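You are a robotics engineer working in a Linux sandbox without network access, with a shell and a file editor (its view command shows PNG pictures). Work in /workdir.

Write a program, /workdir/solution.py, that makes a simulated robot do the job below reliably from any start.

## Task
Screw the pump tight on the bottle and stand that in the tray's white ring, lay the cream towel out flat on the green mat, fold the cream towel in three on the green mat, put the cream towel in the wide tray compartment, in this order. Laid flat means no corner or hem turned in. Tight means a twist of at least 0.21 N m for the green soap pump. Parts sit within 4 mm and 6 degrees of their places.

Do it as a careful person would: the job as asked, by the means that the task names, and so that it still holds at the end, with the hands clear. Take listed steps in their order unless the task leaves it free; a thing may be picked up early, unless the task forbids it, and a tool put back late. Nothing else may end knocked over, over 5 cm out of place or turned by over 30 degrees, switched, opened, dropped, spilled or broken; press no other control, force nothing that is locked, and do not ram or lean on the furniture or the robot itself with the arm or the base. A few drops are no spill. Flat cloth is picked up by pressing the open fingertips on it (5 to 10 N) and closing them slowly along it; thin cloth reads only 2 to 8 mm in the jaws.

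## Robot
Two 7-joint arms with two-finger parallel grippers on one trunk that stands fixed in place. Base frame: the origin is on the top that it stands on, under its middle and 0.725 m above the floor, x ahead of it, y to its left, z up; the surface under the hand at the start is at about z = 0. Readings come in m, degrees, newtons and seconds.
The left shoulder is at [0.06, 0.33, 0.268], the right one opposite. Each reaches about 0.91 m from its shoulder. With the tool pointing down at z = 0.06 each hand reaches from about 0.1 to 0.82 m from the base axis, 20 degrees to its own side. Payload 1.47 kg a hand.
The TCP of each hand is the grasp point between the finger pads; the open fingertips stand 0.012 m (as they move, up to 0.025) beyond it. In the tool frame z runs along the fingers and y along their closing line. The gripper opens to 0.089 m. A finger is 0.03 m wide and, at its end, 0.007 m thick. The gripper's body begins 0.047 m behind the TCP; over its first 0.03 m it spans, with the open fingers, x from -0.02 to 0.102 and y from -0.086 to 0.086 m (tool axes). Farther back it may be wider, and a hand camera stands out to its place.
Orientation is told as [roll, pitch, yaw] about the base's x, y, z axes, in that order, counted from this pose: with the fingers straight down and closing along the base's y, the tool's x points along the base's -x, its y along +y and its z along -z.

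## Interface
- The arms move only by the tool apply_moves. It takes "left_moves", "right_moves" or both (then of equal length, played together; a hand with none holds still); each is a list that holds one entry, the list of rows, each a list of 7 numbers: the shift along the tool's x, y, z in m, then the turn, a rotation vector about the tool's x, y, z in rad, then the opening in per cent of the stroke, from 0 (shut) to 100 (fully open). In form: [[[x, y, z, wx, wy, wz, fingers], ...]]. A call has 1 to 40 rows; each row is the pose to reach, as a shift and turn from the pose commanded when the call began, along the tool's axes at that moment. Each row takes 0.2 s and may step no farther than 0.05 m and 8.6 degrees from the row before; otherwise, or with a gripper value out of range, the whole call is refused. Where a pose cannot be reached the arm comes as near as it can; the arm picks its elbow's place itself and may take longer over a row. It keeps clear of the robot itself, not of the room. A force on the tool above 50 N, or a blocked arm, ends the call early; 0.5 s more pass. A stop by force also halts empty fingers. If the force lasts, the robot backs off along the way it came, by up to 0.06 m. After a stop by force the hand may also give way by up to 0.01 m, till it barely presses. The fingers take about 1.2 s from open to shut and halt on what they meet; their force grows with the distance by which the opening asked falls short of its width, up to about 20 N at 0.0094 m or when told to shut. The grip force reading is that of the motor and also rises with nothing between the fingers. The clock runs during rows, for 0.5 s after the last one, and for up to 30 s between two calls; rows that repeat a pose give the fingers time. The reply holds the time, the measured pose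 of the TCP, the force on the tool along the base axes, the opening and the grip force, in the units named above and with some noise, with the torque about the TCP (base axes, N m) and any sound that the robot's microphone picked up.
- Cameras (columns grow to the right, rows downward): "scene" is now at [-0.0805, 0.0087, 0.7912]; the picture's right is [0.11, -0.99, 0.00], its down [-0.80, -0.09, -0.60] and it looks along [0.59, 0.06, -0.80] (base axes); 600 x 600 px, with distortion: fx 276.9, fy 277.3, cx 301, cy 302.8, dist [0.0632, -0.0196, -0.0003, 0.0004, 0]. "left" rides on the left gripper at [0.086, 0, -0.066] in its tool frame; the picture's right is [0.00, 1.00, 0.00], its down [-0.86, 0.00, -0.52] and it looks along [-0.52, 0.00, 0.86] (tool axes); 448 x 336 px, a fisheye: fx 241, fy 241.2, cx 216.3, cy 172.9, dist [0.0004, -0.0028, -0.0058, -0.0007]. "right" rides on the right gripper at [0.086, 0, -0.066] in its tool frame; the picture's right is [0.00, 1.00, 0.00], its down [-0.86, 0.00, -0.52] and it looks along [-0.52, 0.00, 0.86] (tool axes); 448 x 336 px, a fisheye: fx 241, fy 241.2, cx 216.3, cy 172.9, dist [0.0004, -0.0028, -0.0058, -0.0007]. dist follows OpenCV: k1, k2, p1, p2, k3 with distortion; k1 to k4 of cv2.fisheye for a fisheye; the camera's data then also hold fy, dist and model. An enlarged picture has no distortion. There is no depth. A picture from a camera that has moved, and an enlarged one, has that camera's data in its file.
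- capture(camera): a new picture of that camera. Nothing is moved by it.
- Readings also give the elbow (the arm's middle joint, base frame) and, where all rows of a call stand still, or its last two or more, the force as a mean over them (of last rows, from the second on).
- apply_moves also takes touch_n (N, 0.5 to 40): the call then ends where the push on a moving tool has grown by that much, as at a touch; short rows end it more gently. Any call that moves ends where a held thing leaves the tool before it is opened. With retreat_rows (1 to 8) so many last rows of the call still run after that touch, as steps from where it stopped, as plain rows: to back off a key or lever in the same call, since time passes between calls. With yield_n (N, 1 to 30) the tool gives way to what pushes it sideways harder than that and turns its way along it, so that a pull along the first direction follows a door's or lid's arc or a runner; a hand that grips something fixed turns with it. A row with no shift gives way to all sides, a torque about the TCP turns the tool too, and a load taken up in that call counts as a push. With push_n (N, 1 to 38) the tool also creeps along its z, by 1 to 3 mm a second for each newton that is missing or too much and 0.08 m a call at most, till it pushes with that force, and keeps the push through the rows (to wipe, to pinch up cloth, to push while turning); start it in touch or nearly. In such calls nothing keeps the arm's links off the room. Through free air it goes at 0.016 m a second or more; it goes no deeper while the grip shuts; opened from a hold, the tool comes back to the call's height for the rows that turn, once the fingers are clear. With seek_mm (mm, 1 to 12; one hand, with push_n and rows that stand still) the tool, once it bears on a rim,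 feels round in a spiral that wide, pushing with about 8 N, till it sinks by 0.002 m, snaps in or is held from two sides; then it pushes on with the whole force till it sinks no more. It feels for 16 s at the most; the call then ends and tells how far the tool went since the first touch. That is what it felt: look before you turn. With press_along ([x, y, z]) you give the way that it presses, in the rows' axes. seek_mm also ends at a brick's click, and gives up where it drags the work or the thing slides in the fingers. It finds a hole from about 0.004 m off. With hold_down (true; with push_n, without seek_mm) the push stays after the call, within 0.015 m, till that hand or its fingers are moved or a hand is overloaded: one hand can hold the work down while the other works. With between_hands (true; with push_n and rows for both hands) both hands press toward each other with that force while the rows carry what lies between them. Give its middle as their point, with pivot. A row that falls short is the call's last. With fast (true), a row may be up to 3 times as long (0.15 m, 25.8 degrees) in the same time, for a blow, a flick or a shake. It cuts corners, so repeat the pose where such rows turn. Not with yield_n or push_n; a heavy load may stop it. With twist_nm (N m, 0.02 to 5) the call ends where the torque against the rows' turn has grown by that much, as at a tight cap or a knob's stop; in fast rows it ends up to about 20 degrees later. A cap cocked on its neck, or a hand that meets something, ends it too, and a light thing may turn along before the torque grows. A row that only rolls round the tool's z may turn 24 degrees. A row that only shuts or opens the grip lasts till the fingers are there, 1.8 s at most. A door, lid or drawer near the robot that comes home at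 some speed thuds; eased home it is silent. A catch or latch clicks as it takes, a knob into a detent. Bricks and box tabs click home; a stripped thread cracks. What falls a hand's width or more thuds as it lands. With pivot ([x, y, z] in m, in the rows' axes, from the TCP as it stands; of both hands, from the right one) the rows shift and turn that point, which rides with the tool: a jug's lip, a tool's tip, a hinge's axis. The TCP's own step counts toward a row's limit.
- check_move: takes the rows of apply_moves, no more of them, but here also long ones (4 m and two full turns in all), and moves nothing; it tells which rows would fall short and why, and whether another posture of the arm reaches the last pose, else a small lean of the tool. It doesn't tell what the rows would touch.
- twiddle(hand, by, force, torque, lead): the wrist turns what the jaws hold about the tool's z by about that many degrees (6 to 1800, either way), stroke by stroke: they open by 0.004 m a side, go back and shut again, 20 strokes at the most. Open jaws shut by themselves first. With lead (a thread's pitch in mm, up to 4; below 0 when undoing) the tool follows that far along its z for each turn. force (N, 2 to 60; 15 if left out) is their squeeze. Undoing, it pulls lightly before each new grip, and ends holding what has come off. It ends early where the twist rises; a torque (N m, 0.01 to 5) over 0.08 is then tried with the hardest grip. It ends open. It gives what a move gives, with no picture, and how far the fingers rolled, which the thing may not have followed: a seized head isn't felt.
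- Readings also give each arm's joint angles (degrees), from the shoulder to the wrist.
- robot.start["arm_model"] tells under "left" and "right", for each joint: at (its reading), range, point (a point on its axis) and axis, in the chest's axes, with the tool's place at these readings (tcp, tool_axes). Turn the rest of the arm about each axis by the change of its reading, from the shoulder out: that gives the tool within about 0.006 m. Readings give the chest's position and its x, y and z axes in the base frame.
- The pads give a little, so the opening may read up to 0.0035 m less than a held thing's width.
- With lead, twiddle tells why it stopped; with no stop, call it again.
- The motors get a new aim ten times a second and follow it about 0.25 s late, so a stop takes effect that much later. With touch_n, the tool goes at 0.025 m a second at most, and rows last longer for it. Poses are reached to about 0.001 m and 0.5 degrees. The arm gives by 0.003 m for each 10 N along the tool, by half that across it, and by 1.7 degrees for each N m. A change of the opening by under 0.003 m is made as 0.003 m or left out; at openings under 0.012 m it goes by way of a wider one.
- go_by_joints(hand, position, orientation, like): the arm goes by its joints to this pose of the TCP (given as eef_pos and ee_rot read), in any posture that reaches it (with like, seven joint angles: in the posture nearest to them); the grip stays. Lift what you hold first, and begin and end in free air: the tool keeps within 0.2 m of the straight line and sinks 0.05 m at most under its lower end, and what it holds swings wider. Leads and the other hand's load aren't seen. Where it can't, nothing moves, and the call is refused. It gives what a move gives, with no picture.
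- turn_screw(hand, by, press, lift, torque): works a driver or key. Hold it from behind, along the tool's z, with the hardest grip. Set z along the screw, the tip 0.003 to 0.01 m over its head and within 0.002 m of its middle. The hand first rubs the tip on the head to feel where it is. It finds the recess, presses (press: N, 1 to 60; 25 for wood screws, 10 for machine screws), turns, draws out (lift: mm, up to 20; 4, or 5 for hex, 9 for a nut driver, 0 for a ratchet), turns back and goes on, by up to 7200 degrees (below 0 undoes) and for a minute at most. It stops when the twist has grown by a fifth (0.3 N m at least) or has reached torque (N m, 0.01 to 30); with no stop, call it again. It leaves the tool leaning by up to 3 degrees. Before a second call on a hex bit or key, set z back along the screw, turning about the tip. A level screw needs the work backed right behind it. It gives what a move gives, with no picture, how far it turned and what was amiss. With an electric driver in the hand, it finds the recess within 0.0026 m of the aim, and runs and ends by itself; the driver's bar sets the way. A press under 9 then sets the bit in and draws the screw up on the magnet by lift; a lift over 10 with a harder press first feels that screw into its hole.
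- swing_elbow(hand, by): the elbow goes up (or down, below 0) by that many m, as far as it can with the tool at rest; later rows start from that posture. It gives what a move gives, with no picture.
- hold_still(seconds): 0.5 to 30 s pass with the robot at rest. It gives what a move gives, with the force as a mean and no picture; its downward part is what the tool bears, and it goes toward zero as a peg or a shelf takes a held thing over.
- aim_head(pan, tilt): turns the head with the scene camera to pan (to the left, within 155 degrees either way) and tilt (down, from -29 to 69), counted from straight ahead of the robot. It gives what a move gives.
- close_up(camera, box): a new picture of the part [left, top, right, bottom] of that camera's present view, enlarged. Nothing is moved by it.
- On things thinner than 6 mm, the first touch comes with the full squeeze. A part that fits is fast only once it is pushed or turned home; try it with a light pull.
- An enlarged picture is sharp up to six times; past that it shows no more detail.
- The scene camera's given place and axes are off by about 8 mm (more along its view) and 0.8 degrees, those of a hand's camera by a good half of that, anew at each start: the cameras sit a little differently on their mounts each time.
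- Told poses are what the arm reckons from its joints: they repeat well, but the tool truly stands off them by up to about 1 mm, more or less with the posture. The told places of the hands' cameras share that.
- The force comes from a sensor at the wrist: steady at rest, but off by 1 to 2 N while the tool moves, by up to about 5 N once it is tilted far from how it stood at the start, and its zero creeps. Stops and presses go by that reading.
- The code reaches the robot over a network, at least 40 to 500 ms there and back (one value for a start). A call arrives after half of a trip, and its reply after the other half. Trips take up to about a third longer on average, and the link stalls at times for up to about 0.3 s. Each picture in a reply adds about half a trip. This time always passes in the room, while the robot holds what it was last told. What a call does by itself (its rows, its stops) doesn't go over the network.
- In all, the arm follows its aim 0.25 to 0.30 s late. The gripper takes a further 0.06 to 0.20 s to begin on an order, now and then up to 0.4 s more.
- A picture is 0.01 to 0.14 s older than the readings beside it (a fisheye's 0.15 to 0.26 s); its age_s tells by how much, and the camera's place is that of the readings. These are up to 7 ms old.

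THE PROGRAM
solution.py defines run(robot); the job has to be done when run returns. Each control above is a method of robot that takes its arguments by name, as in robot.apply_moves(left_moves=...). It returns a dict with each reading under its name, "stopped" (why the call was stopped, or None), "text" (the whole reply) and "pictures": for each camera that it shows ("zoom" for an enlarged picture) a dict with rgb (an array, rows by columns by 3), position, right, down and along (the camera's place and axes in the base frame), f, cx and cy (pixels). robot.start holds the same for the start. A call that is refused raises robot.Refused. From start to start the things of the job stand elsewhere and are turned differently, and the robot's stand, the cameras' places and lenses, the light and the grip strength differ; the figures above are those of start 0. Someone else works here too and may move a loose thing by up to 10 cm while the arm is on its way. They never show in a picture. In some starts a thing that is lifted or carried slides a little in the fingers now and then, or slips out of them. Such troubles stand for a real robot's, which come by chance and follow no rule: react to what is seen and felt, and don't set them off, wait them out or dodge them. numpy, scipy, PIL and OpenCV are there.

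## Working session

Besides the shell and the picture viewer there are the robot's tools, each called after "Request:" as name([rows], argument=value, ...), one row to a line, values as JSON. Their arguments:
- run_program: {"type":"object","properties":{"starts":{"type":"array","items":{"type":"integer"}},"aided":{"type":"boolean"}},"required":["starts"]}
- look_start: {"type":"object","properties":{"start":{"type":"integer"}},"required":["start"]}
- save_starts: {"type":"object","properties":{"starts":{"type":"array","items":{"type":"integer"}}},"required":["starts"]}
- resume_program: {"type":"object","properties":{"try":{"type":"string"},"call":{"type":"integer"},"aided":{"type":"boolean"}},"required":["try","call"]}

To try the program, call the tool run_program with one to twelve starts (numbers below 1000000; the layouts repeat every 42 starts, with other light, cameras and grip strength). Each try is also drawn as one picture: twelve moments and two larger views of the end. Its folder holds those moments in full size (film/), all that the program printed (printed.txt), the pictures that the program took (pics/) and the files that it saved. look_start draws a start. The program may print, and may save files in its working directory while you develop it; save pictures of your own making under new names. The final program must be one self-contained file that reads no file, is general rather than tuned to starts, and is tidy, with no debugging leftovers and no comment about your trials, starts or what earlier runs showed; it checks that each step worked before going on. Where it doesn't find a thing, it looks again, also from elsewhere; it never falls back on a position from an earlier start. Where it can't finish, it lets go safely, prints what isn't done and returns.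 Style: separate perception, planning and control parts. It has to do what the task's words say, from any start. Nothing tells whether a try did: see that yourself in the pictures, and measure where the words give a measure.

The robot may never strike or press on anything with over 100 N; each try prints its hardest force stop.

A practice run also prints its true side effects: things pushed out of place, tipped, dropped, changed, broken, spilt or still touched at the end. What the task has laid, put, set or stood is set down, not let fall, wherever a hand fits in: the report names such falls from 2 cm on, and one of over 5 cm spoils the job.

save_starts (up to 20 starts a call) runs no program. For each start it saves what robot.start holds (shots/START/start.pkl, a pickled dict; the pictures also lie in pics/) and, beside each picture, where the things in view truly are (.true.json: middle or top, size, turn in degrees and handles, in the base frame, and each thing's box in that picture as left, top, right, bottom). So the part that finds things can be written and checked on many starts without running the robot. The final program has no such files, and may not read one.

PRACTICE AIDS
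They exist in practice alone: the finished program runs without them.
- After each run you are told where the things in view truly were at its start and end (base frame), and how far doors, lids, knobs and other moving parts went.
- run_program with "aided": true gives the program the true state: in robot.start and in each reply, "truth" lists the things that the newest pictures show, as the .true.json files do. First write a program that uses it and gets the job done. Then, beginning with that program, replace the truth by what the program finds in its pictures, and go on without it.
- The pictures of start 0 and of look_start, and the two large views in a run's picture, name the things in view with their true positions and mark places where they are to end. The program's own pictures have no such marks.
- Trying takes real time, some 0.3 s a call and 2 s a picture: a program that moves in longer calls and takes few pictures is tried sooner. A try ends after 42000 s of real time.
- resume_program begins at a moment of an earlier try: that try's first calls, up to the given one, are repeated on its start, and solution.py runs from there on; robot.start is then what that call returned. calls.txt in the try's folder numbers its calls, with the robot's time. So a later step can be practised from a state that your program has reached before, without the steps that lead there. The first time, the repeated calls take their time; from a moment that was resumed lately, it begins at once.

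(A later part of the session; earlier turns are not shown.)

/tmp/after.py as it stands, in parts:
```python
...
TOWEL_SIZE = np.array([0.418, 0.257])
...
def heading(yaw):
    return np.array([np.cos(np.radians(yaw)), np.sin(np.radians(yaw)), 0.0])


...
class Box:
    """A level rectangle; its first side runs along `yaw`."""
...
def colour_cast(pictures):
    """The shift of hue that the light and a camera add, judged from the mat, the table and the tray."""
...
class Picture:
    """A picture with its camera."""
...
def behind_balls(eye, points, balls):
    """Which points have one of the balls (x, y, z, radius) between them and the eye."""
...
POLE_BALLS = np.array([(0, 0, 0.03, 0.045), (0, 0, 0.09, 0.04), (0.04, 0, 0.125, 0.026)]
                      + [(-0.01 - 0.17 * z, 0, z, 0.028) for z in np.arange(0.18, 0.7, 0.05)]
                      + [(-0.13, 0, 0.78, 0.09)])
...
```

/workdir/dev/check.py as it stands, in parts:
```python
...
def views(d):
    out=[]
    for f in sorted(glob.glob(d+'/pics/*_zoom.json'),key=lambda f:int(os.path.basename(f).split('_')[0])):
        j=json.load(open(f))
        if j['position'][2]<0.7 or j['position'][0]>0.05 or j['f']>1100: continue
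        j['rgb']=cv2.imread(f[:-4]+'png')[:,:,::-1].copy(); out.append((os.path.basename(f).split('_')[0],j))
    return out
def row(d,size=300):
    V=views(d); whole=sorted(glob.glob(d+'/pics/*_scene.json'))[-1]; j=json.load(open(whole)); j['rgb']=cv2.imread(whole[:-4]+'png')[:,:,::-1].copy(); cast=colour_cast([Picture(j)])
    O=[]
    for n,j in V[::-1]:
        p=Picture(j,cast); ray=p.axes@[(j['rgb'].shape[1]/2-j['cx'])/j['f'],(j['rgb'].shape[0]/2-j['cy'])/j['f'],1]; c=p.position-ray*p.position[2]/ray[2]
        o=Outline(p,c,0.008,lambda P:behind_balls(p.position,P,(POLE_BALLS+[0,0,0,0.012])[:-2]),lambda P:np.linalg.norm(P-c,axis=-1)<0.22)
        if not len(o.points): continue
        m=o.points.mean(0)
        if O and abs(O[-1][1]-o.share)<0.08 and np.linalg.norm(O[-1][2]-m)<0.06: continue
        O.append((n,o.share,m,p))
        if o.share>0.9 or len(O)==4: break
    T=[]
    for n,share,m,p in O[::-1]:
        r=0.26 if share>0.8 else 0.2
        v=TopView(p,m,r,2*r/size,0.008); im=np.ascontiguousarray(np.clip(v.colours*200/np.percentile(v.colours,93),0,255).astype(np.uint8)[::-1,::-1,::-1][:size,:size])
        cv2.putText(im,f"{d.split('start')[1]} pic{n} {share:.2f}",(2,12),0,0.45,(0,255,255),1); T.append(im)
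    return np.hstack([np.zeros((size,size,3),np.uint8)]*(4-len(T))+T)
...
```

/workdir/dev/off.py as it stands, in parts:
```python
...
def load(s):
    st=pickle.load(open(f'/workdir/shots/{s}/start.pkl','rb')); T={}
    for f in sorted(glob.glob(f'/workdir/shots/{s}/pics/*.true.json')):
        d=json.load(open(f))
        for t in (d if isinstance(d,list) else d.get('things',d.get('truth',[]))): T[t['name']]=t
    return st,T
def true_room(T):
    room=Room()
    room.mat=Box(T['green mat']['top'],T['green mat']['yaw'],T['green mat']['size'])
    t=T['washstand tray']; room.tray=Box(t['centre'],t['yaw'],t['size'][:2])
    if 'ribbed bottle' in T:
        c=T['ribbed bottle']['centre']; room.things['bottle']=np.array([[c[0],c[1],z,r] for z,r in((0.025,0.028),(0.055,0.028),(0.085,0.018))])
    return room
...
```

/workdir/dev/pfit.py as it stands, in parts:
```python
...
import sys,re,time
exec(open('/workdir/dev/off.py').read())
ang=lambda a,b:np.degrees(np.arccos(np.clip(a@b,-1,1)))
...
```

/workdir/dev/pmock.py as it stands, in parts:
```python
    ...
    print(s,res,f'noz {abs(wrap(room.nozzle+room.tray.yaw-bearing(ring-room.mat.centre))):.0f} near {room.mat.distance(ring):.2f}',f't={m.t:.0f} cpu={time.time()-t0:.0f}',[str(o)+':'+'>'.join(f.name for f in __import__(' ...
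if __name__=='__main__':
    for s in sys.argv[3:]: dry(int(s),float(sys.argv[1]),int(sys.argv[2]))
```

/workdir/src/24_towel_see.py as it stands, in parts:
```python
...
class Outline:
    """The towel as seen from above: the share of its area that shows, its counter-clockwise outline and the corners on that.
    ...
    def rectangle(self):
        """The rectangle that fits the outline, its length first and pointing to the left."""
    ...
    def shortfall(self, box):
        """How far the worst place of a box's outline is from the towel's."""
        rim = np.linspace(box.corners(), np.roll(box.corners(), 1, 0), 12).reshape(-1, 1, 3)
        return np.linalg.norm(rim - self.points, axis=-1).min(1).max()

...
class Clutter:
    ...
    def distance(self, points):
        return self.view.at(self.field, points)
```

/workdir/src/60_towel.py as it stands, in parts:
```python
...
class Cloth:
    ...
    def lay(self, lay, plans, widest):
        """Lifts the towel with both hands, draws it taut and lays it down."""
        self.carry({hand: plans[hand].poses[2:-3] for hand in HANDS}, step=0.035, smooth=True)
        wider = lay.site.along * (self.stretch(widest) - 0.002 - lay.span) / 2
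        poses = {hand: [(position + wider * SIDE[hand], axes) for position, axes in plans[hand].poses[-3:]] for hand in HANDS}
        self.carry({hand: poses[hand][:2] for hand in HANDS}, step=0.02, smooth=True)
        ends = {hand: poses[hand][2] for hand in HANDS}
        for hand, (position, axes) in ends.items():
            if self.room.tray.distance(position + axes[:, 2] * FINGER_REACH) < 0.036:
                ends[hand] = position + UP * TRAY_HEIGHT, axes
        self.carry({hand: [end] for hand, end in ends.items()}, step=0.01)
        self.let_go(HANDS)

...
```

Request:
run_program(starts=[296,297,301,303,307,310,313,315,317,323,329,332], aided=false)

```text
start 296: the program ran to its end; ended at 537 s after 227 calls; force stops 0; side effects: none; picture: runs/028_start296/film.png
truly, at the start (base frame, m): washstand tray middle [0.341, -0.32, 0.01], turned -10.0 degrees; ribbed bottle middle [0.378, -0.256, 0.051], turned -10.0 degrees; green soap pump middle [0.352, -0.382, 0.02], turned -94.0 degrees; cream towel middle [0.335, 0.081, 0.019], its own corners [[0.229, 0.029, 0.005], [0.329, -0.005, 0.005], [0.463, -0.025, 0.004], [0.25, 0.072, 0.056]], 32% lying open; green mat top [0.385, 0.02, 0.0], turned -90.0 degrees; wide tray compartment top [0.375, -0.327, 0.005], turned -10.0 degrees; blue barred rocker middle [0.375, 0.333, 0.021], turned -90.0 degrees; green soap pump head middle [0.416, -0.392, 0.018], slid to -0.0 (shut 0.0, open 0.009); blank module middle [0.285, 0.292, 0.016], turned -87.0 degrees
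truly, at the end (base frame, m): washstand tray middle [0.341, -0.32, 0.01], turned -10.0 degrees; ribbed bottle middle [0.237, -0.373, 0.051], turned 157.0 degrees; green soap pump middle [0.237, -0.373, 0.059], turned -159.0 degrees; cream towel middle [0.382, -0.322, 0.016], its own corners [[0.42, -0.46, 0.016], [0.44, -0.208, 0.03], [0.329, -0.189, 0.029], [0.306, -0.442, 0.03]], 34% lying open; green mat top [0.385, 0.02, 0.0], turned -90.0 degrees; wide tray compartment top [0.375, -0.327, 0.005], turned -10.0 degrees
truly, parts that move: green soap pump head slides from 0 (shut) to 9 (open) mm: -0 at the start, -0 to -0 on the way, -0 at the end

start 297: the program ran to its end; ended at 610 s after 287 calls; force stops 0; side effects: none; picture: runs/028_start297/film.png
truly, at the start (base frame, m): washstand tray middle [0.507, -0.098, 0.01], turned -179.0 degrees; ribbed bottle middle [0.483, -0.168, 0.051], turned -179.0 degrees; green soap pump middle [0.483, -0.04, 0.02], turned 98.0 degrees; cream towel middle [0.142, -0.109, 0.019], its own corners [[0.169, -0.223, 0.005], [0.226, -0.13, 0.006], [0.266, 0.004, 0.006], [0.136, -0.197, 0.054]], 32% lying open; green mat top [0.18, -0.015, 0.0], turned 0.0 degrees; wide tray compartment top [0.472, -0.098, 0.005], turned -179.0 degrees; green soap pump head middle [0.419, -0.042, 0.018], slid to -0.0 (shut 0.0, open 0.009)
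truly, at the end (base frame, m): washstand tray middle [0.507, -0.098, 0.01], turned -179.0 degrees; ribbed bottle middle [0.599, -0.027, 0.051], turned 151.0 degrees; green soap pump middle [0.599, -0.027, 0.059], turned -180.0 degrees; cream towel middle [0.47, -0.095, 0.017], its own corners [[0.396, -0.214, 0.028], [0.409, 0.038, 0.026], [0.529, 0.028, 0.02], [0.497, -0.211, 0.024]], 34% lying open; green mat top [0.18, -0.015, 0.0], turned 0.0 degrees; wide tray compartment top [0.472, -0.098, 0.005], turned -179.0 degrees
truly, parts that move: green soap pump head slides from 0 (shut) to 9 (open) mm: -0 at the start, -0 to -0 on the way, -0 at the end

start 301: the program ran to its end; ended at 821 s after 391 calls; force stops 0; side effects: none; picture: runs/028_start301/film.png
truly, at the start (base frame, m): washstand tray middle [0.544, -0.139, 0.01], turned 109.0 degrees; ribbed bottle middle [0.47, -0.138, 0.051], turned 109.0 degrees; green soap pump middle [0.592, -0.098, 0.02], turned 26.0 degrees; cream towel middle [0.123, -0.101, 0.019], its own corners [[0.146, -0.216, 0.005], [0.206, -0.123, 0.005], [0.253, -0.002, 0.006], [0.116, -0.183, 0.055]], 31% lying open; green mat top [0.18, -0.015, 0.0], turned 0.0 degrees; wide tray compartment top [0.533, -0.106, 0.005], turned 109.0 degrees; green soap pump head middle [0.569, -0.038, 0.018], slid to -0.0 (shut 0.0, open 0.009)
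truly, at the end (base frame, m): washstand tray middle [0.576, -0.113, 0.01], turned 110.0 degrees; ribbed bottle middle [0.672, -0.178, 0.051], turned 83.0 degrees; green soap pump middle [0.672, -0.178, 0.059], turned -162.0 degrees; cream towel middle [0.567, -0.074, 0.018], its own corners [[0.468, -0.154, 0.015], [0.705, -0.079, 0.014], [0.662, 0.031, 0.037], [0.427, -0.058, 0.03]], 34% lying open; green mat top [0.18, -0.015, 0.0], turned 0.0 degrees; wide tray compartment top [0.564, -0.08, 0.005], turned 110.0 degrees
truly, parts that move: green soap pump head slides from 0 (shut) to 9 (open) mm: -0 at the start, -0 to -0 on the way, -0 at the end

start 303: the program ran to its end; ended at 868 s after 340 calls; force stops 0; side effects: none; picture: runs/028_start303/film.png
truly, at the start (base frame, m): washstand tray middle [0.458, -0.331, 0.01], turned 80.0 degrees; ribbed bottle middle [0.393, -0.294, 0.051], turned 80.0 degrees; green soap pump middle [0.519, -0.319, 0.02], turned -4.0 degrees; cream towel middle [0.394, 0.088, 0.018], its own corners [[0.287, 0.07, 0.003], [0.376, 0.007, 0.005], [0.495, -0.04, 0.005], [0.318, 0.091, 0.061]], 31% lying open; green mat top [0.385, 0.02, 0.0], turned -90.0 degrees; wide tray compartment top [0.464, -0.297, 0.005], turned 80.0 degrees; green soap pump head middle [0.529, -0.255, 0.018], slid to -0.0 (shut 0.0, open 0.009); blank module middle [0.285, 0.292, 0.016], turned -87.0 degrees; blue barred rocker middle [0.375, 0.333, 0.021], turned -90.0 degrees; red switch module middle [0.285, 0.348, 0.018], turned -92.0 degrees
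truly, at the end (base frame, m): washstand tray middle [0.458, -0.331, 0.01], turned 80.0 degrees; ribbed bottle middle [0.511, -0.435, 0.051], turned 29.0 degrees; green soap pump middle [0.511, -0.435, 0.059], turned 178.0 degrees; cream towel middle [0.461, -0.295, 0.015], its own corners [[0.327, -0.335, 0.015], [0.581, -0.358, 0.021], [0.588, -0.227, 0.03], [0.338, -0.211, 0.019]], 36% lying open; green mat top [0.385, 0.02, 0.0], turned -90.0 degrees; wide tray compartment top [0.464, -0.297, 0.005], turned 80.0 degrees
truly, parts that move: green soap pump head slides from 0 (shut) to 9 (open) mm: -0 at the start, -0 to -0 on the way, -0 at the end

start 307: the program ran to its end; ended at 638 s after 326 calls; force stops 0; side effects: none; picture: runs/028_start307/film.png
truly, at the start (base frame, m): washstand tray middle [0.201, 0.057, 0.01], turned -1.0 degrees; ribbed bottle middle [0.228, 0.126, 0.051], turned -1.0 degrees; green soap pump middle [0.222, -0.002, 0.02], turned -85.0 degrees; cream towel middle [0.585, 0.069, 0.018], its own corners [[0.568, 0.183, 0.005], [0.508, 0.098, 0.008], [0.444, -0.016, 0.006], [0.603, 0.15, 0.056]], 32% lying open; green mat top [0.52, 0.015, 0.0], turned 180.0 degrees; wide tray compartment top [0.236, 0.056, 0.005], turned -1.0 degrees; green soap pump head middle [0.286, -0.002, 0.018], slid to -0.0 (shut 0.0, open 0.009)
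truly, at the end (base frame, m): washstand tray middle [0.201, 0.057, 0.01], turned -1.0 degrees; ribbed bottle middle [0.107, -0.01, 0.051], turned -70.0 degrees; green soap pump middle [0.107, -0.01, 0.059], turned -174.0 degrees; cream towel middle [0.224, 0.057, 0.015], its own corners [[0.156, 0.172, 0.022], [0.182, -0.069, 0.025], [0.298, -0.071, 0.026], [0.268, 0.184, 0.031]], 34% lying open; green mat top [0.52, 0.015, 0.0], turned 180.0 degrees; wide tray compartment top [0.236, 0.056, 0.005], turned -1.0 degrees
truly, parts that move: green soap pump head slides from 0 (shut) to 9 (open) mm: -0 at the start, -0 to -0 on the way, -0 at the end

start 310: the program ran to its end; ended at 619 s after 252 calls; force stops 0; side effects: none; picture: runs/028_start310/film.png
truly, at the start (base frame, m): washstand tray middle [0.315, -0.344, 0.01], turned 75.0 degrees; ribbed bottle middle [0.255, -0.301, 0.051], turned 75.0 degrees; green soap pump middle [0.378, -0.337, 0.02], turned -9.0 degrees; cream towel middle [0.322, 0.086, 0.019], its own corners [[0.212, 0.043, 0.006], [0.347, -0.014, 0.003], [0.434, -0.03, 0.007], [0.236, 0.094, 0.062]], 32% lying open; green mat top [0.385, 0.02, 0.0], turned -90.0 degrees; wide tray compartment top [0.325, -0.31, 0.005], turned 75.0 degrees; green soap pump head middle [0.393, -0.275, 0.018], slid to -0.0 (shut 0.0, open 0.009)
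truly, at the end (base frame, m): washstand tray middle [0.315, -0.344, 0.01], turned 75.0 degrees; ribbed bottle middle [0.358, -0.453, 0.051], turned 48.0 degrees; green soap pump middle [0.358, -0.453, 0.059], turned -162.0 degrees; cream towel middle [0.313, -0.309, 0.016], its own corners [[0.174, -0.332, 0.032], [0.42, -0.393, 0.015], [0.467, -0.278, 0.023], [0.222, -0.207, 0.03]], 36% lying open; green mat top [0.385, 0.02, 0.0], turned -90.0 degrees; wide tray compartment top [0.325, -0.31, 0.005], turned 75.0 degrees
truly, parts that move: green soap pump head slides from 0 (shut) to 9 (open) mm: -0 at the start, -0 to -0 on the way, -0 at the end

start 313: the program ran to its end; ended at 1102 s after 449 calls; force stops 0; side effects: none; picture: runs/028_start313/film.png
truly, at the start (base frame, m): washstand tray middle [0.454, -0.147, 0.01], turned -50.0 degrees; ribbed bottle middle [0.524, -0.121, 0.051], turned -50.0 degrees; green soap pump middle [0.424, -0.202, 0.02], turned -134.0 degrees; cream towel middle [0.159, -0.052, 0.018], its own corners [[0.226, -0.145, 0.006], [0.239, -0.048, 0.005], [0.245, 0.087, 0.005], [0.18, -0.138, 0.06]], 32% lying open; green mat top [0.18, -0.015, 0.0], turned 0.0 degrees; wide tray compartment top [0.477, -0.174, 0.005], turned -50.0 degrees; green soap pump head middle [0.466, -0.25, 0.018], slid to -0.0 (shut 0.0, open 0.009)
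truly, at the end (base frame, m): washstand tray middle [0.492, -0.16, 0.01], turned -30.0 degrees; ribbed bottle middle [0.375, -0.175, 0.051], turned 150.0 degrees; green soap pump middle [0.375, -0.175, 0.059], turned -59.0 degrees; cream towel middle [0.519, -0.169, 0.019], its own corners [[0.549, -0.068, 0.019], [0.425, -0.248, 0.031], [0.577, -0.257, 0.009], [0.58, -0.123, 0.011]], 34% lying open; green mat top [0.18, -0.015, 0.0], turned 0.0 degrees; wide tray compartment top [0.522, -0.177, 0.005], turned -30.0 degrees
truly, parts that move: green soap pump head slides from 0 (shut) to 9 (open) mm: -0 at the start, -0 to -0 on the way, -0 at the end

start 315: the program ran to its end; ended at 550 s after 256 calls; force stops 0; side effects: none; picture: runs/028_start315/film.png
truly, at the start (base frame, m): washstand tray middle [0.347, -0.335, 0.01], turned -112.0 degrees; ribbed bottle middle [0.402, -0.385, 0.051], turned -112.0 degrees; green soap pump middle [0.284, -0.334, 0.02], turned 165.0 degrees; cream towel middle [0.324, 0.121, 0.018], its own corners [[0.226, 0.057, 0.007], [0.327, 0.025, 0.021], [0.457, 0.022, 0.006], [0.243, 0.098, 0.057]], 32% lying open; green mat top [0.385, 0.02, 0.0], turned -90.0 degrees; wide tray compartment top [0.334, -0.368, 0.005], turned -112.0 degrees; green soap pump head middle [0.262, -0.395, 0.018], slid to -0.0 (shut 0.0, open 0.009); blank module middle [0.285, 0.292, 0.016], turned -87.0 degrees
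truly, at the end (base frame, m): washstand tray middle [0.347, -0.335, 0.01], turned -112.0 degrees; ribbed bottle middle [0.318, -0.224, 0.051], turned 27.0 degrees; green soap pump middle [0.318, -0.224, 0.059], turned 161.0 degrees; cream towel middle [0.338, -0.362, 0.016], its own corners [[0.207, -0.383, 0.021], [0.453, -0.438, 0.019], [0.474, -0.329, 0.04], [0.233, -0.261, 0.027]], 36% lying open; green mat top [0.385, 0.02, 0.0], turned -90.0 degrees; wide tray compartment top [0.334, -0.368, 0.005], turned -112.0 degrees
truly, parts that move: green soap pump head slides from 0 (shut) to 9 (open) mm: -0 at the start, -0 to -0 on the way, -0 at the end

start 317: the program ran to its end; ended at 2084 s after 787 calls; force stops 0; side effects: none; picture: runs/028_start317/film.png
truly, at the start (base frame, m): washstand tray middle [0.525, -0.12, 0.01], turned -176.0 degrees; ribbed bottle middle [0.505, -0.192, 0.051], turned -176.0 degrees; green soap pump middle [0.499, -0.064, 0.02], turned 101.0 degrees; cream towel middle [0.123, -0.104, 0.018], its own corners [[0.166, -0.213, 0.007], [0.223, -0.08, 0.003], [0.251, -0.003, 0.005], [0.112, -0.193, 0.061]], 33% lying open; green mat top [0.18, -0.015, 0.0], turned 0.0 degrees; wide tray compartment top [0.491, -0.123, 0.005], turned -176.0 degrees; green soap pump head middle [0.435, -0.07, 0.018], slid to -0.0 (shut 0.0, open 0.009)
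truly, at the end (base frame, m): washstand tray middle [0.525, -0.12, 0.01], turned -176.0 degrees; ribbed bottle middle [0.613, -0.045, 0.051], turned 155.0 degrees; green soap pump middle [0.614, -0.045, 0.059], turned 180.0 degrees; cream towel middle [0.269, -0.004, 0.005], its own corners [[0.387, -0.219, 0.003], [0.131, -0.204, 0.006], [0.163, 0.207, 0.003], [0.313, 0.152, 0.009]], 94% lying open; green mat top [0.18, -0.015, 0.0], turned 0.0 degrees; wide tray compartment top [0.491, -0.123, 0.005], turned -176.0 degrees; green soap pump head middle [0.607, -0.045, 0.123], slid to -0.0 (shut 0.0, open 0.009)
truly, parts that move: green soap pump head slides from 0 (shut) to 9 (open) mm: -0 at the start, -0 to -0 on the way, -0 at the end
trying the towel again: the fingers closed on nothing
giving up: the towel could not be laid flat, folded and stowed; not done: laying the towel flat, folding it in three, putting it in the tray

start 323: the program ran to its end; ended at 643 s after 313 calls; force stops 0; side effects: blank module tipped; picture: runs/028_start323/film.png
truly, at the start (base frame, m): washstand tray middle [0.382, -0.501, 0.01], turned 178.0 degrees; ribbed bottle middle [0.354, -0.57, 0.051], turned 178.0 degrees; green soap pump middle [0.361, -0.442, 0.02], turned 94.0 degrees; cream towel middle [0.431, -0.162, 0.019], its own corners [[0.325, -0.198, 0.007], [0.415, -0.258, 0.023], [0.544, -0.283, 0.005], [0.348, -0.164, 0.059]], 32% lying open; green mat top [0.385, -0.18, 0.0], turned -90.0 degrees; wide tray compartment top [0.347, -0.499, 0.005], turned 178.0 degrees; blue barred rocker middle [0.375, 0.133, 0.021], turned -90.0 degrees; red barred rocker middle [0.375, 0.185, 0.021], turned -90.0 degrees; blank module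 middle [0.285, 0.092, 0.016], turned -87.0 degrees; rocker board middle [0.375, 0.185, 0.011], turned -90.0 degrees; red switch module middle [0.285, 0.148, 0.018], turned -92.0 degrees; yellow barred rocker middle [0.375, 0.237, 0.021], turned -90.0 degrees; yellow switch module middle [0.287, 0.204, 0.018], turned -86.0 degrees; socket guard middle [0.21, 0.17, 0.011], turned -105.0 degrees; blue switch module middle [0.286, 0.26, 0.018], turned -93.0 degrees
truly, at the end (base frame, m): washstand tray middle [0.382, -0.501, 0.01], turned 178.0 degrees; ribbed bottle middle [0.479, -0.436, 0.051], turned 142.0 degrees; green soap pump middle [0.479, -0.436, 0.059], turned -42.0 degrees; cream towel middle [0.338, -0.505, 0.016], its own corners [[0.412, -0.618, 0.028], [0.393, -0.372, 0.027], [0.275, -0.381, 0.019], [0.295, -0.632, 0.015]], 34% lying open; green mat top [0.385, -0.18, 0.0], turned -90.0 degrees; wide tray compartment top [0.347, -0.499, 0.005], turned 178.0 degrees
truly, parts that move: green soap pump head slides from 0 (shut) to 9 (open) mm: -0 at the start, -0 to -0 on the way, -0 at the end

start 329: the program ran to its end; ended at 1180 s after 471 calls; force stops 0; side effects: none; picture: runs/028_start329/film.png
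truly, at the start (base frame, m): washstand tray middle [0.548, -0.037, 0.01], turned 74.0 degrees; ribbed bottle middle [0.487, 0.006, 0.051], turned 74.0 degrees; green soap pump middle [0.61, -0.031, 0.02], turned -9.0 degrees; cream towel middle [0.136, -0.083, 0.019], its own corners [[0.214, -0.161, 0.005], [0.213, -0.058, 0.005], [0.19, 0.072, 0.003], [0.183, -0.153, 0.056]], 30% lying open; green mat top [0.18, -0.015, 0.0], turned 0.0 degrees; wide tray compartment top [0.557, -0.004, 0.005], turned 74.0 degrees; green soap pump head middle [0.626, 0.031, 0.018], slid to -0.0 (shut 0.0, open 0.009)
truly, at the end (base frame, m): washstand tray middle [0.548, -0.037, 0.01], turned 74.0 degrees; ribbed bottle middle [0.589, -0.146, 0.051], turned 53.0 degrees; green soap pump middle [0.589, -0.146, 0.059], turned 121.0 degrees; cream towel middle [0.563, 0.01, 0.016], its own corners [[0.466, 0.111, 0.03], [0.698, 0.016, 0.015], [0.658, -0.097, 0.028], [0.429, 0.001, 0.037]], 33% lying open; green mat top [0.18, -0.015, 0.0], turned 0.0 degrees; wide tray compartment top [0.557, -0.004, 0.005], turned 74.0 degrees
truly, parts that move: green soap pump head slides from 0 (shut) to 9 (open) mm: -0 at the start, -0 to -0 on the way, -0 at the end
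trying the towel again: the towel was lost or a pose was out of reach
trying the towel again: the right hand doesn't get down to the towel

start 332: the program ran to its end; ended at 656 s after 309 calls; force stops 0; side effects: none; picture: runs/028_start332/film.png
truly, at the start (base frame, m): washstand tray middle [0.258, 0.097, 0.01], turned 75.0 degrees; ribbed bottle middle [0.197, 0.139, 0.051], turned 75.0 degrees; green soap pump middle [0.32, 0.104, 0.02], turned -8.0 degrees; cream towel middle [0.611, 0.086, 0.018], its own corners [[0.536, 0.165, 0.005], [0.534, 0.066, 0.006], [0.557, -0.069, 0.004], [0.571, 0.159, 0.058]], 32% lying open; green mat top [0.52, 0.015, 0.0], turned 180.0 degrees; wide tray compartment top [0.267, 0.131, 0.005], turned 75.0 degrees; green soap pump head middle [0.336, 0.167, 0.018], slid to -0.0 (shut 0.0, open 0.009)
truly, at the end (base frame, m): washstand tray middle [0.259, 0.097, 0.01], turned 75.0 degrees; ribbed bottle middle [0.303, -0.009, 0.051], turned 18.0 degrees; green soap pump middle [0.303, -0.009, 0.059], turned 162.0 degrees; cream towel middle [0.247, 0.145, 0.015], its own corners [[0.116, 0.11, 0.031], [0.364, 0.052, 0.025], [0.384, 0.175, 0.016], [0.133, 0.218, 0.021]], 34% lying open; green mat top [0.52, 0.015, 0.0], turned 180.0 degrees; wide tray compartment top [0.267, 0.131, 0.005], turned 75.0 degrees
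truly, parts that move: green soap pump head slides from 0 (shut) to 9 (open) mm: -0 at the start, -0 to -0 on the way, -0 at the end
trying the towel again: the fingers closed on nothing
trying the towel again: the arms would be in each other's way
trying the towel again: the arms would be in each other's way
```

```bash
cd /workdir && cp -r src /tmp/src_028 && cmp solution.py runs/028_start296/solution.py && ls runs/028_start313 runs/028_start313/film && ls runs/028_start313/pics | wc -l && cat src/24_towel_see.py
```

```text
runs/028_start313:
calls.txt
film
film.png
pics
printed.txt
solution.py

runs/028_start313/film:
00_0s.png
01_55s.png
02_94s.png
03_153s.png
04_248s.png
05_350s.png
06_556s.png
07_667s.png
08_765s.png
09_861s.png
10_957s.png
11_1102s.png
192
# ---------------------------------------------------------------- perception: the towel

DOUBLED_SHARE = 0.72
TOWEL_VIEW = 0.36


class Corner:
    """A point of the towel's outline; `inward` is the bearing that halves its angle."""

    def __init__(self, point, inward, angle=90.0, fault=0.0, index=0):
        self.point, self.inward, self.angle, self.fault, self.index = at_height(point, 0.0), inward, angle, fault, index
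        self.clean = fault < 1.6


class Hem:
    """A side of the towel between two corners; the cloth lies to the left of the way from the first to the second."""

    def __init__(self, first, second, long):
        self.corners, self.long, self.fault = (first, second), long, 0.0
        self.along = unit(second.point - first.point)
        self.outward = np.cross(self.along, UP)
        self.length, self.depth = TOWEL_SIZE if long else TOWEL_SIZE[::-1]


def fit_line(points):
    """Middle, direction and roughness of the line through level points."""
    middle = points.mean(0)
    _, spread, axes = np.linalg.svd(points[:, :2] - middle[:2], full_matrices=False)
    direction = at_height(axes[0], 0.0)
    return middle, direction * np.sign(direction @ (points[-1] - points[0])), spread[1] / np.sqrt(len(points))


class Outline:
    """The towel as seen from above: the share of its area that shows, its counter-clockwise outline and the corners on that.

    `hidden` and `likely` tell for points whether the camera can't see them and whether the towel is to be expected there."""

    STEP = 0.002

    def __init__(self, picture, centre, height, hidden, likely):
        self.view = view = TopView(picture, centre, TOWEL_VIEW, 0.0015, height)
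        self.around, self.height = centre, height
        self.share, self.points, self.corners, self.mask = 0.0, np.zeros((0, 3)), [], np.zeros(view.kind.shape, bool)
        hues = picture.hues(cv2.GaussianBlur(view.colours, (0, 0), 1.0)) - HUES[TOWEL]
        bright = view.colours.max(-1) > 24
        cloth = bright & (hues[..., 0] > -0.19) & (hues[..., 0] < 0.12) & (np.abs(hues[..., 1] + 0.015) < 0.095)
        unseen = ~cloth & ~np.isin(view.kind, (MAT, TABLE, TRAY)) | hidden(view.points)
        self.unseen = ndimage.binary_opening(unseen, iterations=4)
        labels, count = ndimage.label(ndimage.binary_opening(cloth & ~unseen, iterations=2))
        areas = np.bincount(labels[likely(view.points)], minlength=count + 1)[1:]
        if not areas.any():
            return
        cloth = labels == 1 + np.argmax(areas)
        hull = cv2.fillConvexPoly(np.zeros(cloth.shape, np.uint8), cv2.convexHull(np.argwhere(cloth)[:, ::-1].copy()), 1)
        self.mask = ndimage.binary_fill_holes(ndimage.binary_closing(cloth | (hull.astype(bool) & self.unseen), iterations=2))
        border = max(cv2.findContours(self.mask.astype(np.uint8), cv2.RETR_EXTERNAL, cv2.CHAIN_APPROX_NONE)[0], key=len)
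        self.share = self.mask.sum() * view.cell ** 2 / TOWEL_SIZE.prod()
        if self.share > 0.01:
            self._trace(view.place(border[:, 0, ::-1]) * [1, 1, 0])
            self._find_corners()

    def _trace(self, points):
        points = ndimage.gaussian_filter1d(points, 1.0, axis=0, mode="wrap")
        if np.cross(points, np.roll(points, -1, 0))[:, 2].sum() < 0:
            points = points[::-1]
        run = np.r_[0, np.cumsum(np.linalg.norm(np.diff(points, axis=0), axis=1))]
        self.points = np.stack([np.interp(np.arange(0, run[-1], self.STEP), run, p) for p in points.T], 1)

    def section(self, first, last):
        return self.points[np.arange(first, first + (last - first) % len(self.points) + 1) % len(self.points)]

    def _find_corners(self):
        ahead, behind = (np.roll(self.points, -k, 0) - self.points for k in (12, -12))
        self.angles = angles = np.degrees(np.arctan2(np.cross(ahead, behind)[:, 2], np.sum(ahead * behind, 1))) % 360
        doubtful = ndimage.binary_dilation(self.unseen, iterations=5).astype(np.float32)
        for i in np.flatnonzero((angles == ndimage.minimum_filter1d(angles, 17, mode="wrap")) & (angles < 140)):
            a, back, rough_a = fit_line(self.section(i - 20, i - 3)[::-1])
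            b, on, rough_b = fit_line(self.section(i + 3, i + 20))
            angle = (bearing(back) - bearing(on)) % 360
            tip = self.points[i]
            meeting = a + back * np.cross(b - a, on)[2] / (np.cross(back, on)[2] + 1e-9)
            blunt = min(np.linalg.norm(meeting - tip), 0.02)
            fault = np.sqrt(((angle - 87) / 24) ** 2 + (rough_a ** 2 + rough_b ** 2) / 0.0016 ** 2 + (blunt / 0.007) ** 2)
            fault += 3 * self.view.at(doubtful, self.section(i - 6, i + 6)).max()
            point = meeting if blunt < 0.006 else tip
            self.corners.append(Corner(point, bearing(on) + angle / 2, angle, fault, i))

    def best_corners(self, misses):
        """Corners in the order in which they are likely to be the towel's own: clean, standing out, and not missed before."""
        middle = at_height(self.view.points[self.mask].mean(0), 0.0)
        return sorted(self.corners,
                      key=lambda c: c.fault - 40 * np.linalg.norm(c.point - middle) + count_near(misses, c.point, 0.08))

    def nearest(self, point, within):
        near = [c for c in self.corners if np.linalg.norm(c.point - at_height(point, 0)) < within]
        return min(near, key=lambda c: np.linalg.norm(c.point - at_height(point, 0)) + 0.004 * c.fault, default=None)

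    def hems(self):
        """Hems by which the towel may be laid out, the most promising first."""
        return sorted(self._upper_hems() + self._open_hems(), key=lambda hem: hem.fault)

    def _open_hems(self):
        """Whole hems that lie along the outline.

        On a doubled towel a hem counts if both corners are clean, or if it is a short one from a clean corner
        to one of its ends."""
        doubled, hems = self.share < DOUBLED_SHARE, []
        extent = {c: np.linalg.norm(self.points - c.point, axis=1).max() for c in self.corners}
        for a, b in itertools.permutations(self.corners, 2):
            chord, line = b.point - a.point, self.section(a.index, b.index)
            length, dent = np.linalg.norm(chord), np.cross(unit(chord), line - a.point)[:, 2]
            hem = Hem(a, b, length > TOWEL_SIZE.mean())
            lack, (inner, outer) = hem.length - length, sorted((a, b), key=extent.get)
            if not (-0.015 < lack < 0.07 and np.abs(dent).max() < 0.13 * length and len(line) * self.STEP < 1.15 * length):
                continue
            hem.fault = 80 * dent.max() - 40 * dent.min() + 90 * max(lack - 0.01, 0)
            if doubled and not hem.long and inner.clean and extent[outer] > max(0.4, max(extent.values()) - 0.025):
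                hem.fault += 3 * inner.fault + 4
                hems.append(hem)
            elif (lack < (0.02 if hem.long else 0.012) and a.clean and b.clean) if doubled else a.clean or b.clean:
                hem.fault += min(a.fault, 2.5) + min(b.fault, 2.5) + 3 * (doubled and not hem.long)
                hems.append(hem)
        return hems

    def _upper_hems(self):
        """Long hems that run from a clean corner, over the lower layer of a doubled towel, to one of its ends."""
        hems = []
        for corner, side in itertools.product(self.corners if self.share < DOUBLED_SHARE else [], (1, -1)):
            way = heading(corner.inward - side * corner.angle / 2)
            end = self.far_end(corner.point, way)
            length = np.linalg.norm(end.point - corner.point)
            if not (corner.clean and corner.angle > 70 and 0.3 < length < 0.435
                    and (end.point - corner.point) @ way > 0.9 * length):
                continue
            long, short = ((corner.index + sense * np.arange(150)) % len(self.points) for sense in (side, -side))
            notches = [k for k in range(10, 140) if self.angles[long[k]] >= max(200, self.angles[long[k - 8:k + 9]].max())]
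            open_part = self.points[long[:min(notches, default=140)]]
            bent = max(fit_line(part)[2] / len(part) for part in (open_part, self.points[short[:35]])) / 7e-5
            if ((len(open_part) > 20 and bent < 1 and self._runs_on(open_part) > 0.027) if notches
                    else (bent < 0.6 and length > 0.36)):
                hem = Hem(*(corner, end)[::side], True)
                hem.fault = 2 * corner.fault + 2 * (not 30 < len(open_part) < 140) + 50 * max(0.4 - length, 0)
                hems.append(hem)
        return hems

    def _runs_on(self, edge):
        """How plainly a part of the outline goes on as a dark line over the cloth that it meets."""
        view, best = self.view, 0.0
        light = ndimage.gaussian_filter(np.log(view.colours.mean(-1) + 3), 1.0)
        for bend, offset in itertools.product(range(-24, 25, 3), np.arange(-0.006, 0.007, 0.0015)):
            along, across = (heading(bearing(edge[-3] - edge[-20]) + bend + turned) for turned in (0, 90))
            line = edge[-1] + across * offset + along * np.linspace(0.014, 0.062, 25)[:, None]
            dip = np.minimum(view.at(light, line + across * 0.005), view.at(light, line - across * 0.005)) - view.at(light, line)
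            best = max(best, np.clip(dip, -0.02, 0.05).mean())
        return best

    def far_end(self, start, way):
        """The end of the towel that lies farthest from a point, roughly in a given direction."""
        offsets = self.points - start
        index = int(np.argmax(np.linalg.norm(offsets, axis=1) + offsets @ unit(way)))
        tip = self.points[index]
        body = self.view.points[self.mask] * [1, 1, 0]
        inward = bearing(body[np.linalg.norm(body - tip, axis=1) < 0.06].mean(0) - tip)
        corner = self.nearest(tip, 0.012)
        return corner if corner and corner.clean else Corner(tip, inward, 60.0, 3.0, index)

    def rectangle(self):
        """The rectangle that fits the outline, its length first and pointing to the left."""
        (x, y), size, yaw = cv2.minAreaRect(self.points[:, :2].astype(np.float32) * 1000)
        box = Box([x / 1000, y / 1000], yaw, np.array(size) / 1000)
        for _ in range(3):
            local = box.local(self.points)
            excess = np.abs(local) - box.size / 2
            axis, rows = excess.argmax(1), np.arange(len(local))
            sign = np.sign(local[rows, axis])
            slopes = np.zeros((len(local), 5))
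            slopes[rows, axis], slopes[rows, 2 + axis] = sign, 0.5
            slopes[:, 4] = -sign * np.where(axis == 0, local[:, 1], -local[:, 0])
            step = optimize.least_squares(lambda s: slopes @ s - excess.max(1), np.zeros(5), loss="soft_l1", f_scale=0.003).x
            box = Box(box.world(*step[:2]), box.yaw + np.degrees(step[4]), box.size + step[2:4])
        yaw = box.yaw + (90 if box.size[1] > box.size[0] else 0)
        return Box(box.centre, 90 + wrap(yaw - 90, 180), np.sort(box.size)[::-1])

    def tips(self, box):
        """The points of the outline that stand out farthest towards a box's corners, in the order of these."""
        tips = []
        for corner in box.corners():
            way = unit(np.sign(box.local(corner)) @ [box.along, box.across])
            index = int(np.argmax(self.points @ way))
            found = self.nearest(self.points[index], 0.008)
            tips.append(Corner(found.point if found else self.points[index], bearing(-way), index=index))
        return tips

    def shortfall(self, box):
        """How far the worst place of a box's outline is from the towel's."""
        rim = np.linspace(box.corners(), np.roll(box.corners(), 1, 0), 12).reshape(-1, 1, 3)
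        return np.linalg.norm(rim - self.points, axis=-1).min(1).max()

    def has_moved(self, later):
        """Whether a later view from the same camera shows bare mat where the towel lay."""
        bared = self.mask & ~self.unseen & (later.view.kind == MAT) & ~later.unseen
        return ndimage.binary_erosion(bared, iterations=3).sum() * self.view.cell ** 2 > 3e-4


class Clutter:
    """How far each place on the table is from the things that stand around the mat."""

    def __init__(self, mat, tray, pictures):
        self.centre, self.free = mat.centre, False
        for picture in pictures:
            self.add(picture)
        self.free |= (mat.distance(self.view.points) < 0.003) | (tray.distance(self.view.points) < 0.03)
        self._measure()

    def add(self, picture):
        self.view = TopView(picture, self.centre, 0.6, 0.005)
        self.free = self.free | ndimage.binary_opening(np.isin(self.view.kind, (MAT, TABLE)), iterations=2)

    def update(self, outline):
        """Takes in a new picture; where the towel lies there is no clutter."""
        self.add(outline.view.picture)
        covered = ndimage.binary_dilation(outline.mask, iterations=5).astype(np.float32)
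        self.free |= outline.view.at(covered, self.view.points) > 0.5
        self._measure()

    def _measure(self):
        free = ndimage.binary_closing(self.free, iterations=2)
        self.field = (ndimage.distance_transform_edt(free) - ndimage.distance_transform_edt(~free)) * self.view.cell

    def distance(self, points):
        return self.view.at(self.field, points)
```

View /workdir/runs/028_start323/film.png

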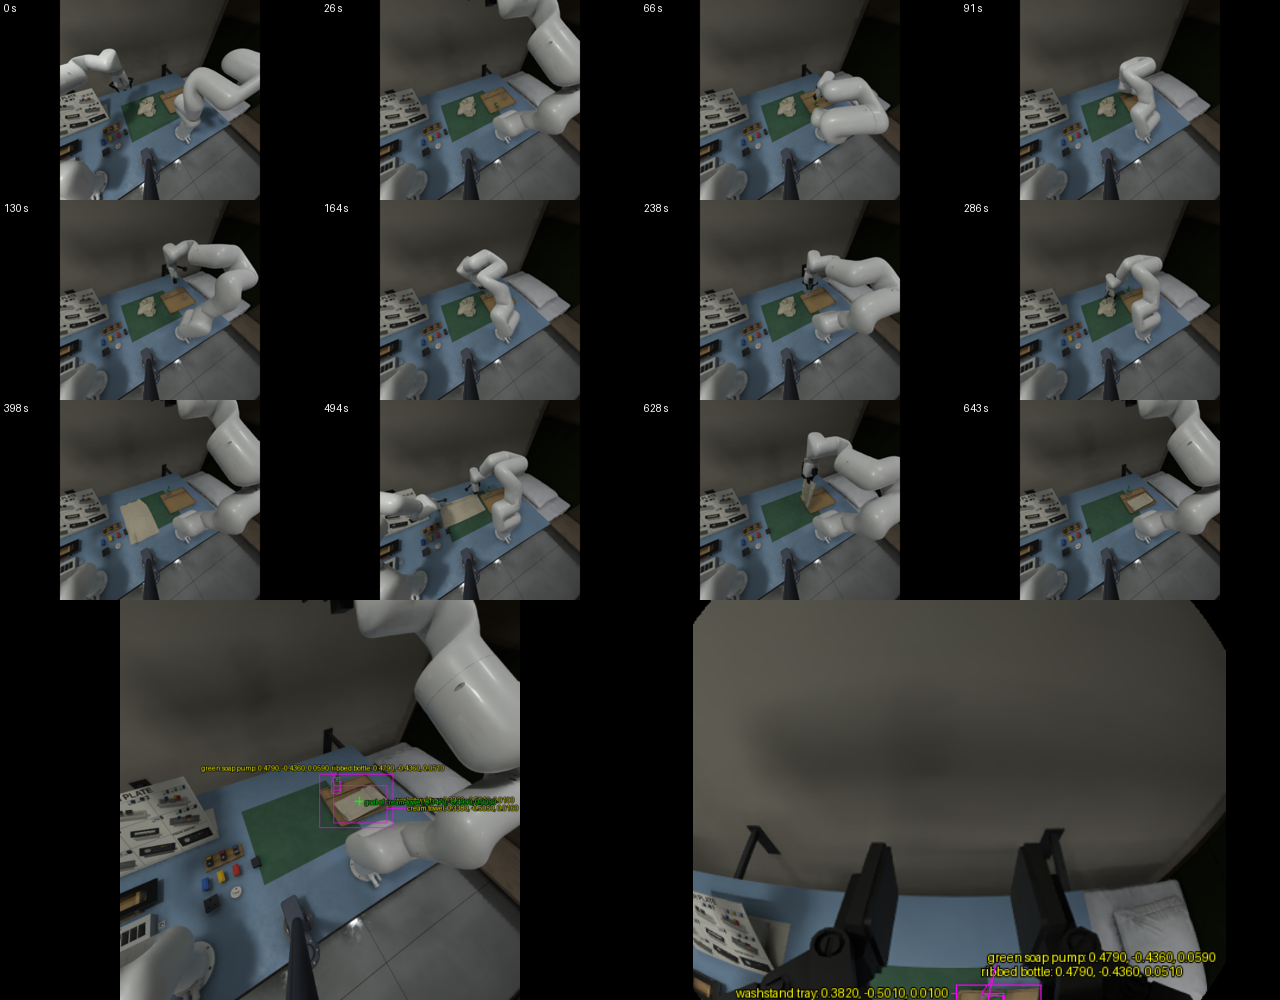

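```bash
cd /workdir && ls runs/028_start323/pics | tail -24 | tr '\n' ' '; cat > dev/seq.py <<'EOF'
# seq.py run start out [first last size cols]: the head's wide zooms of a clean try, as top views with the outline found
import sys,os
exec(open('/workdir/dev/off.py').read())
def zooms(d):
    out=[]
    for f in sorted(glob.glob(d+'/pics/*_zoom.json'),key=lambda f:int(os.path.basename(f).split('_')[0])):
        j=json.load(open(f))
        if j['position'][2]<0.7 or j['position'][0]>0.05 or j['f']>1100: continue
        j['rgb']=cv2.imread(f[:-4]+'png')[:,:,::-1].copy(); out.append((int(os.path.basename(f).split('_')[0]),j))
    return out
def cast_of(d):
    P=[]
    for f in sorted(glob.glob(d+'/pics/*_scene.json'))[:2]:
        j=json.load(open(f)); j['rgb']=cv2.imread(f[:-4]+'png')[:,:,::-1].copy(); P.append(Picture(j))
    return colour_cast(P)
def outline(j,cast,mat):
    p=Picture(j,cast)
    return Outline(p,mat.centre,0.004,lambda P:behind_balls(p.position,P,(POLE_BALLS+[0,0,0,0.012])[:-2]),lambda P:mat.distance(P)<0.02)
def tile(n,o,size,half=0.34):
    im=np.clip(o.view.colours*210/np.percentile(o.view.colours,96),0,255).astype(np.uint8)[::-1,::-1,::-1].copy(); N=len(im)
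    px=lambda c:tuple(int(N-1-v) for v in((np.array(c)[:2]-o.view.origin[:2])/o.view.cell)[::-1])
    for c in o.corners: cv2.line(im,px(c.point),px(c.point+heading(c.inward)*0.02),(0,0,255) if c.clean else (255,0,255),2)
    r=int(half/o.view.cell); im=cv2.resize(im[N//2-r:N//2+r,N//2-r:N//2+r],(size,size),interpolation=cv2.INTER_AREA)
    t=f'{n} {o.share:.2f}'
    if len(o.points) and o.share>0.85: b=o.rectangle(); t+=f' s{1000*o.shortfall(Box(b.centre,b.yaw,TOWEL_SIZE)):.0f}'
    cv2.putText(im,t,(2,12),0,0.45,(0,255,255),1); return im
if __name__=='__main__':
    run,s,out=sys.argv[1:4]; a,b,size,cols=[int(x) for x in sys.argv[4:8]] or (0,9999,250,6)
    d=f'/workdir/runs/{run}_start{s}'; mat=true_room(load(int(s)%42)[1]).mat; cast=cast_of(d); T=[]; last=None
    for n,j in zooms(d):
        if not a<=n<=b: continue
        o=outline(j,cast,mat)
        if last is not None and (o.mask^last).sum()*o.view.cell**2<0.003: continue
        last=o.mask; T.append(tile(n,o,size))
    T+=[np.zeros_like(T[0])]*(-len(T)%cols)
    cv2.imwrite(out,np.vstack([np.hstack(T[i:i+cols]) for i in range(0,len(T),cols)]))
EOF
python3 dev/seq.py 028 323 /tmp/s323.png 0 9999 330 4 & python3 dev/seq.py 028 317 /tmp/s317.png 0 9999 220 7; wait; python3 dev/seq.py 028 313 /tmp/s313.png 0 9999 250 6
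```

```text
300_zoom.json 300_zoom.png 305_zoom.json 305_zoom.png 321_zoom.json 321_zoom.png 322_zoom.json 322_zoom.png 326_zoom.json 326_zoom.png 340_zoom.json 340_zoom.png 341_zoom.json 341_zoom.png 342_scene.json 342_scene.png 345_zoom.json 345_zoom.png 357_zoom.json 357_zoom.png 358_zoom.json 358_zoom.png 359_scene.json 359_scene.png 
```

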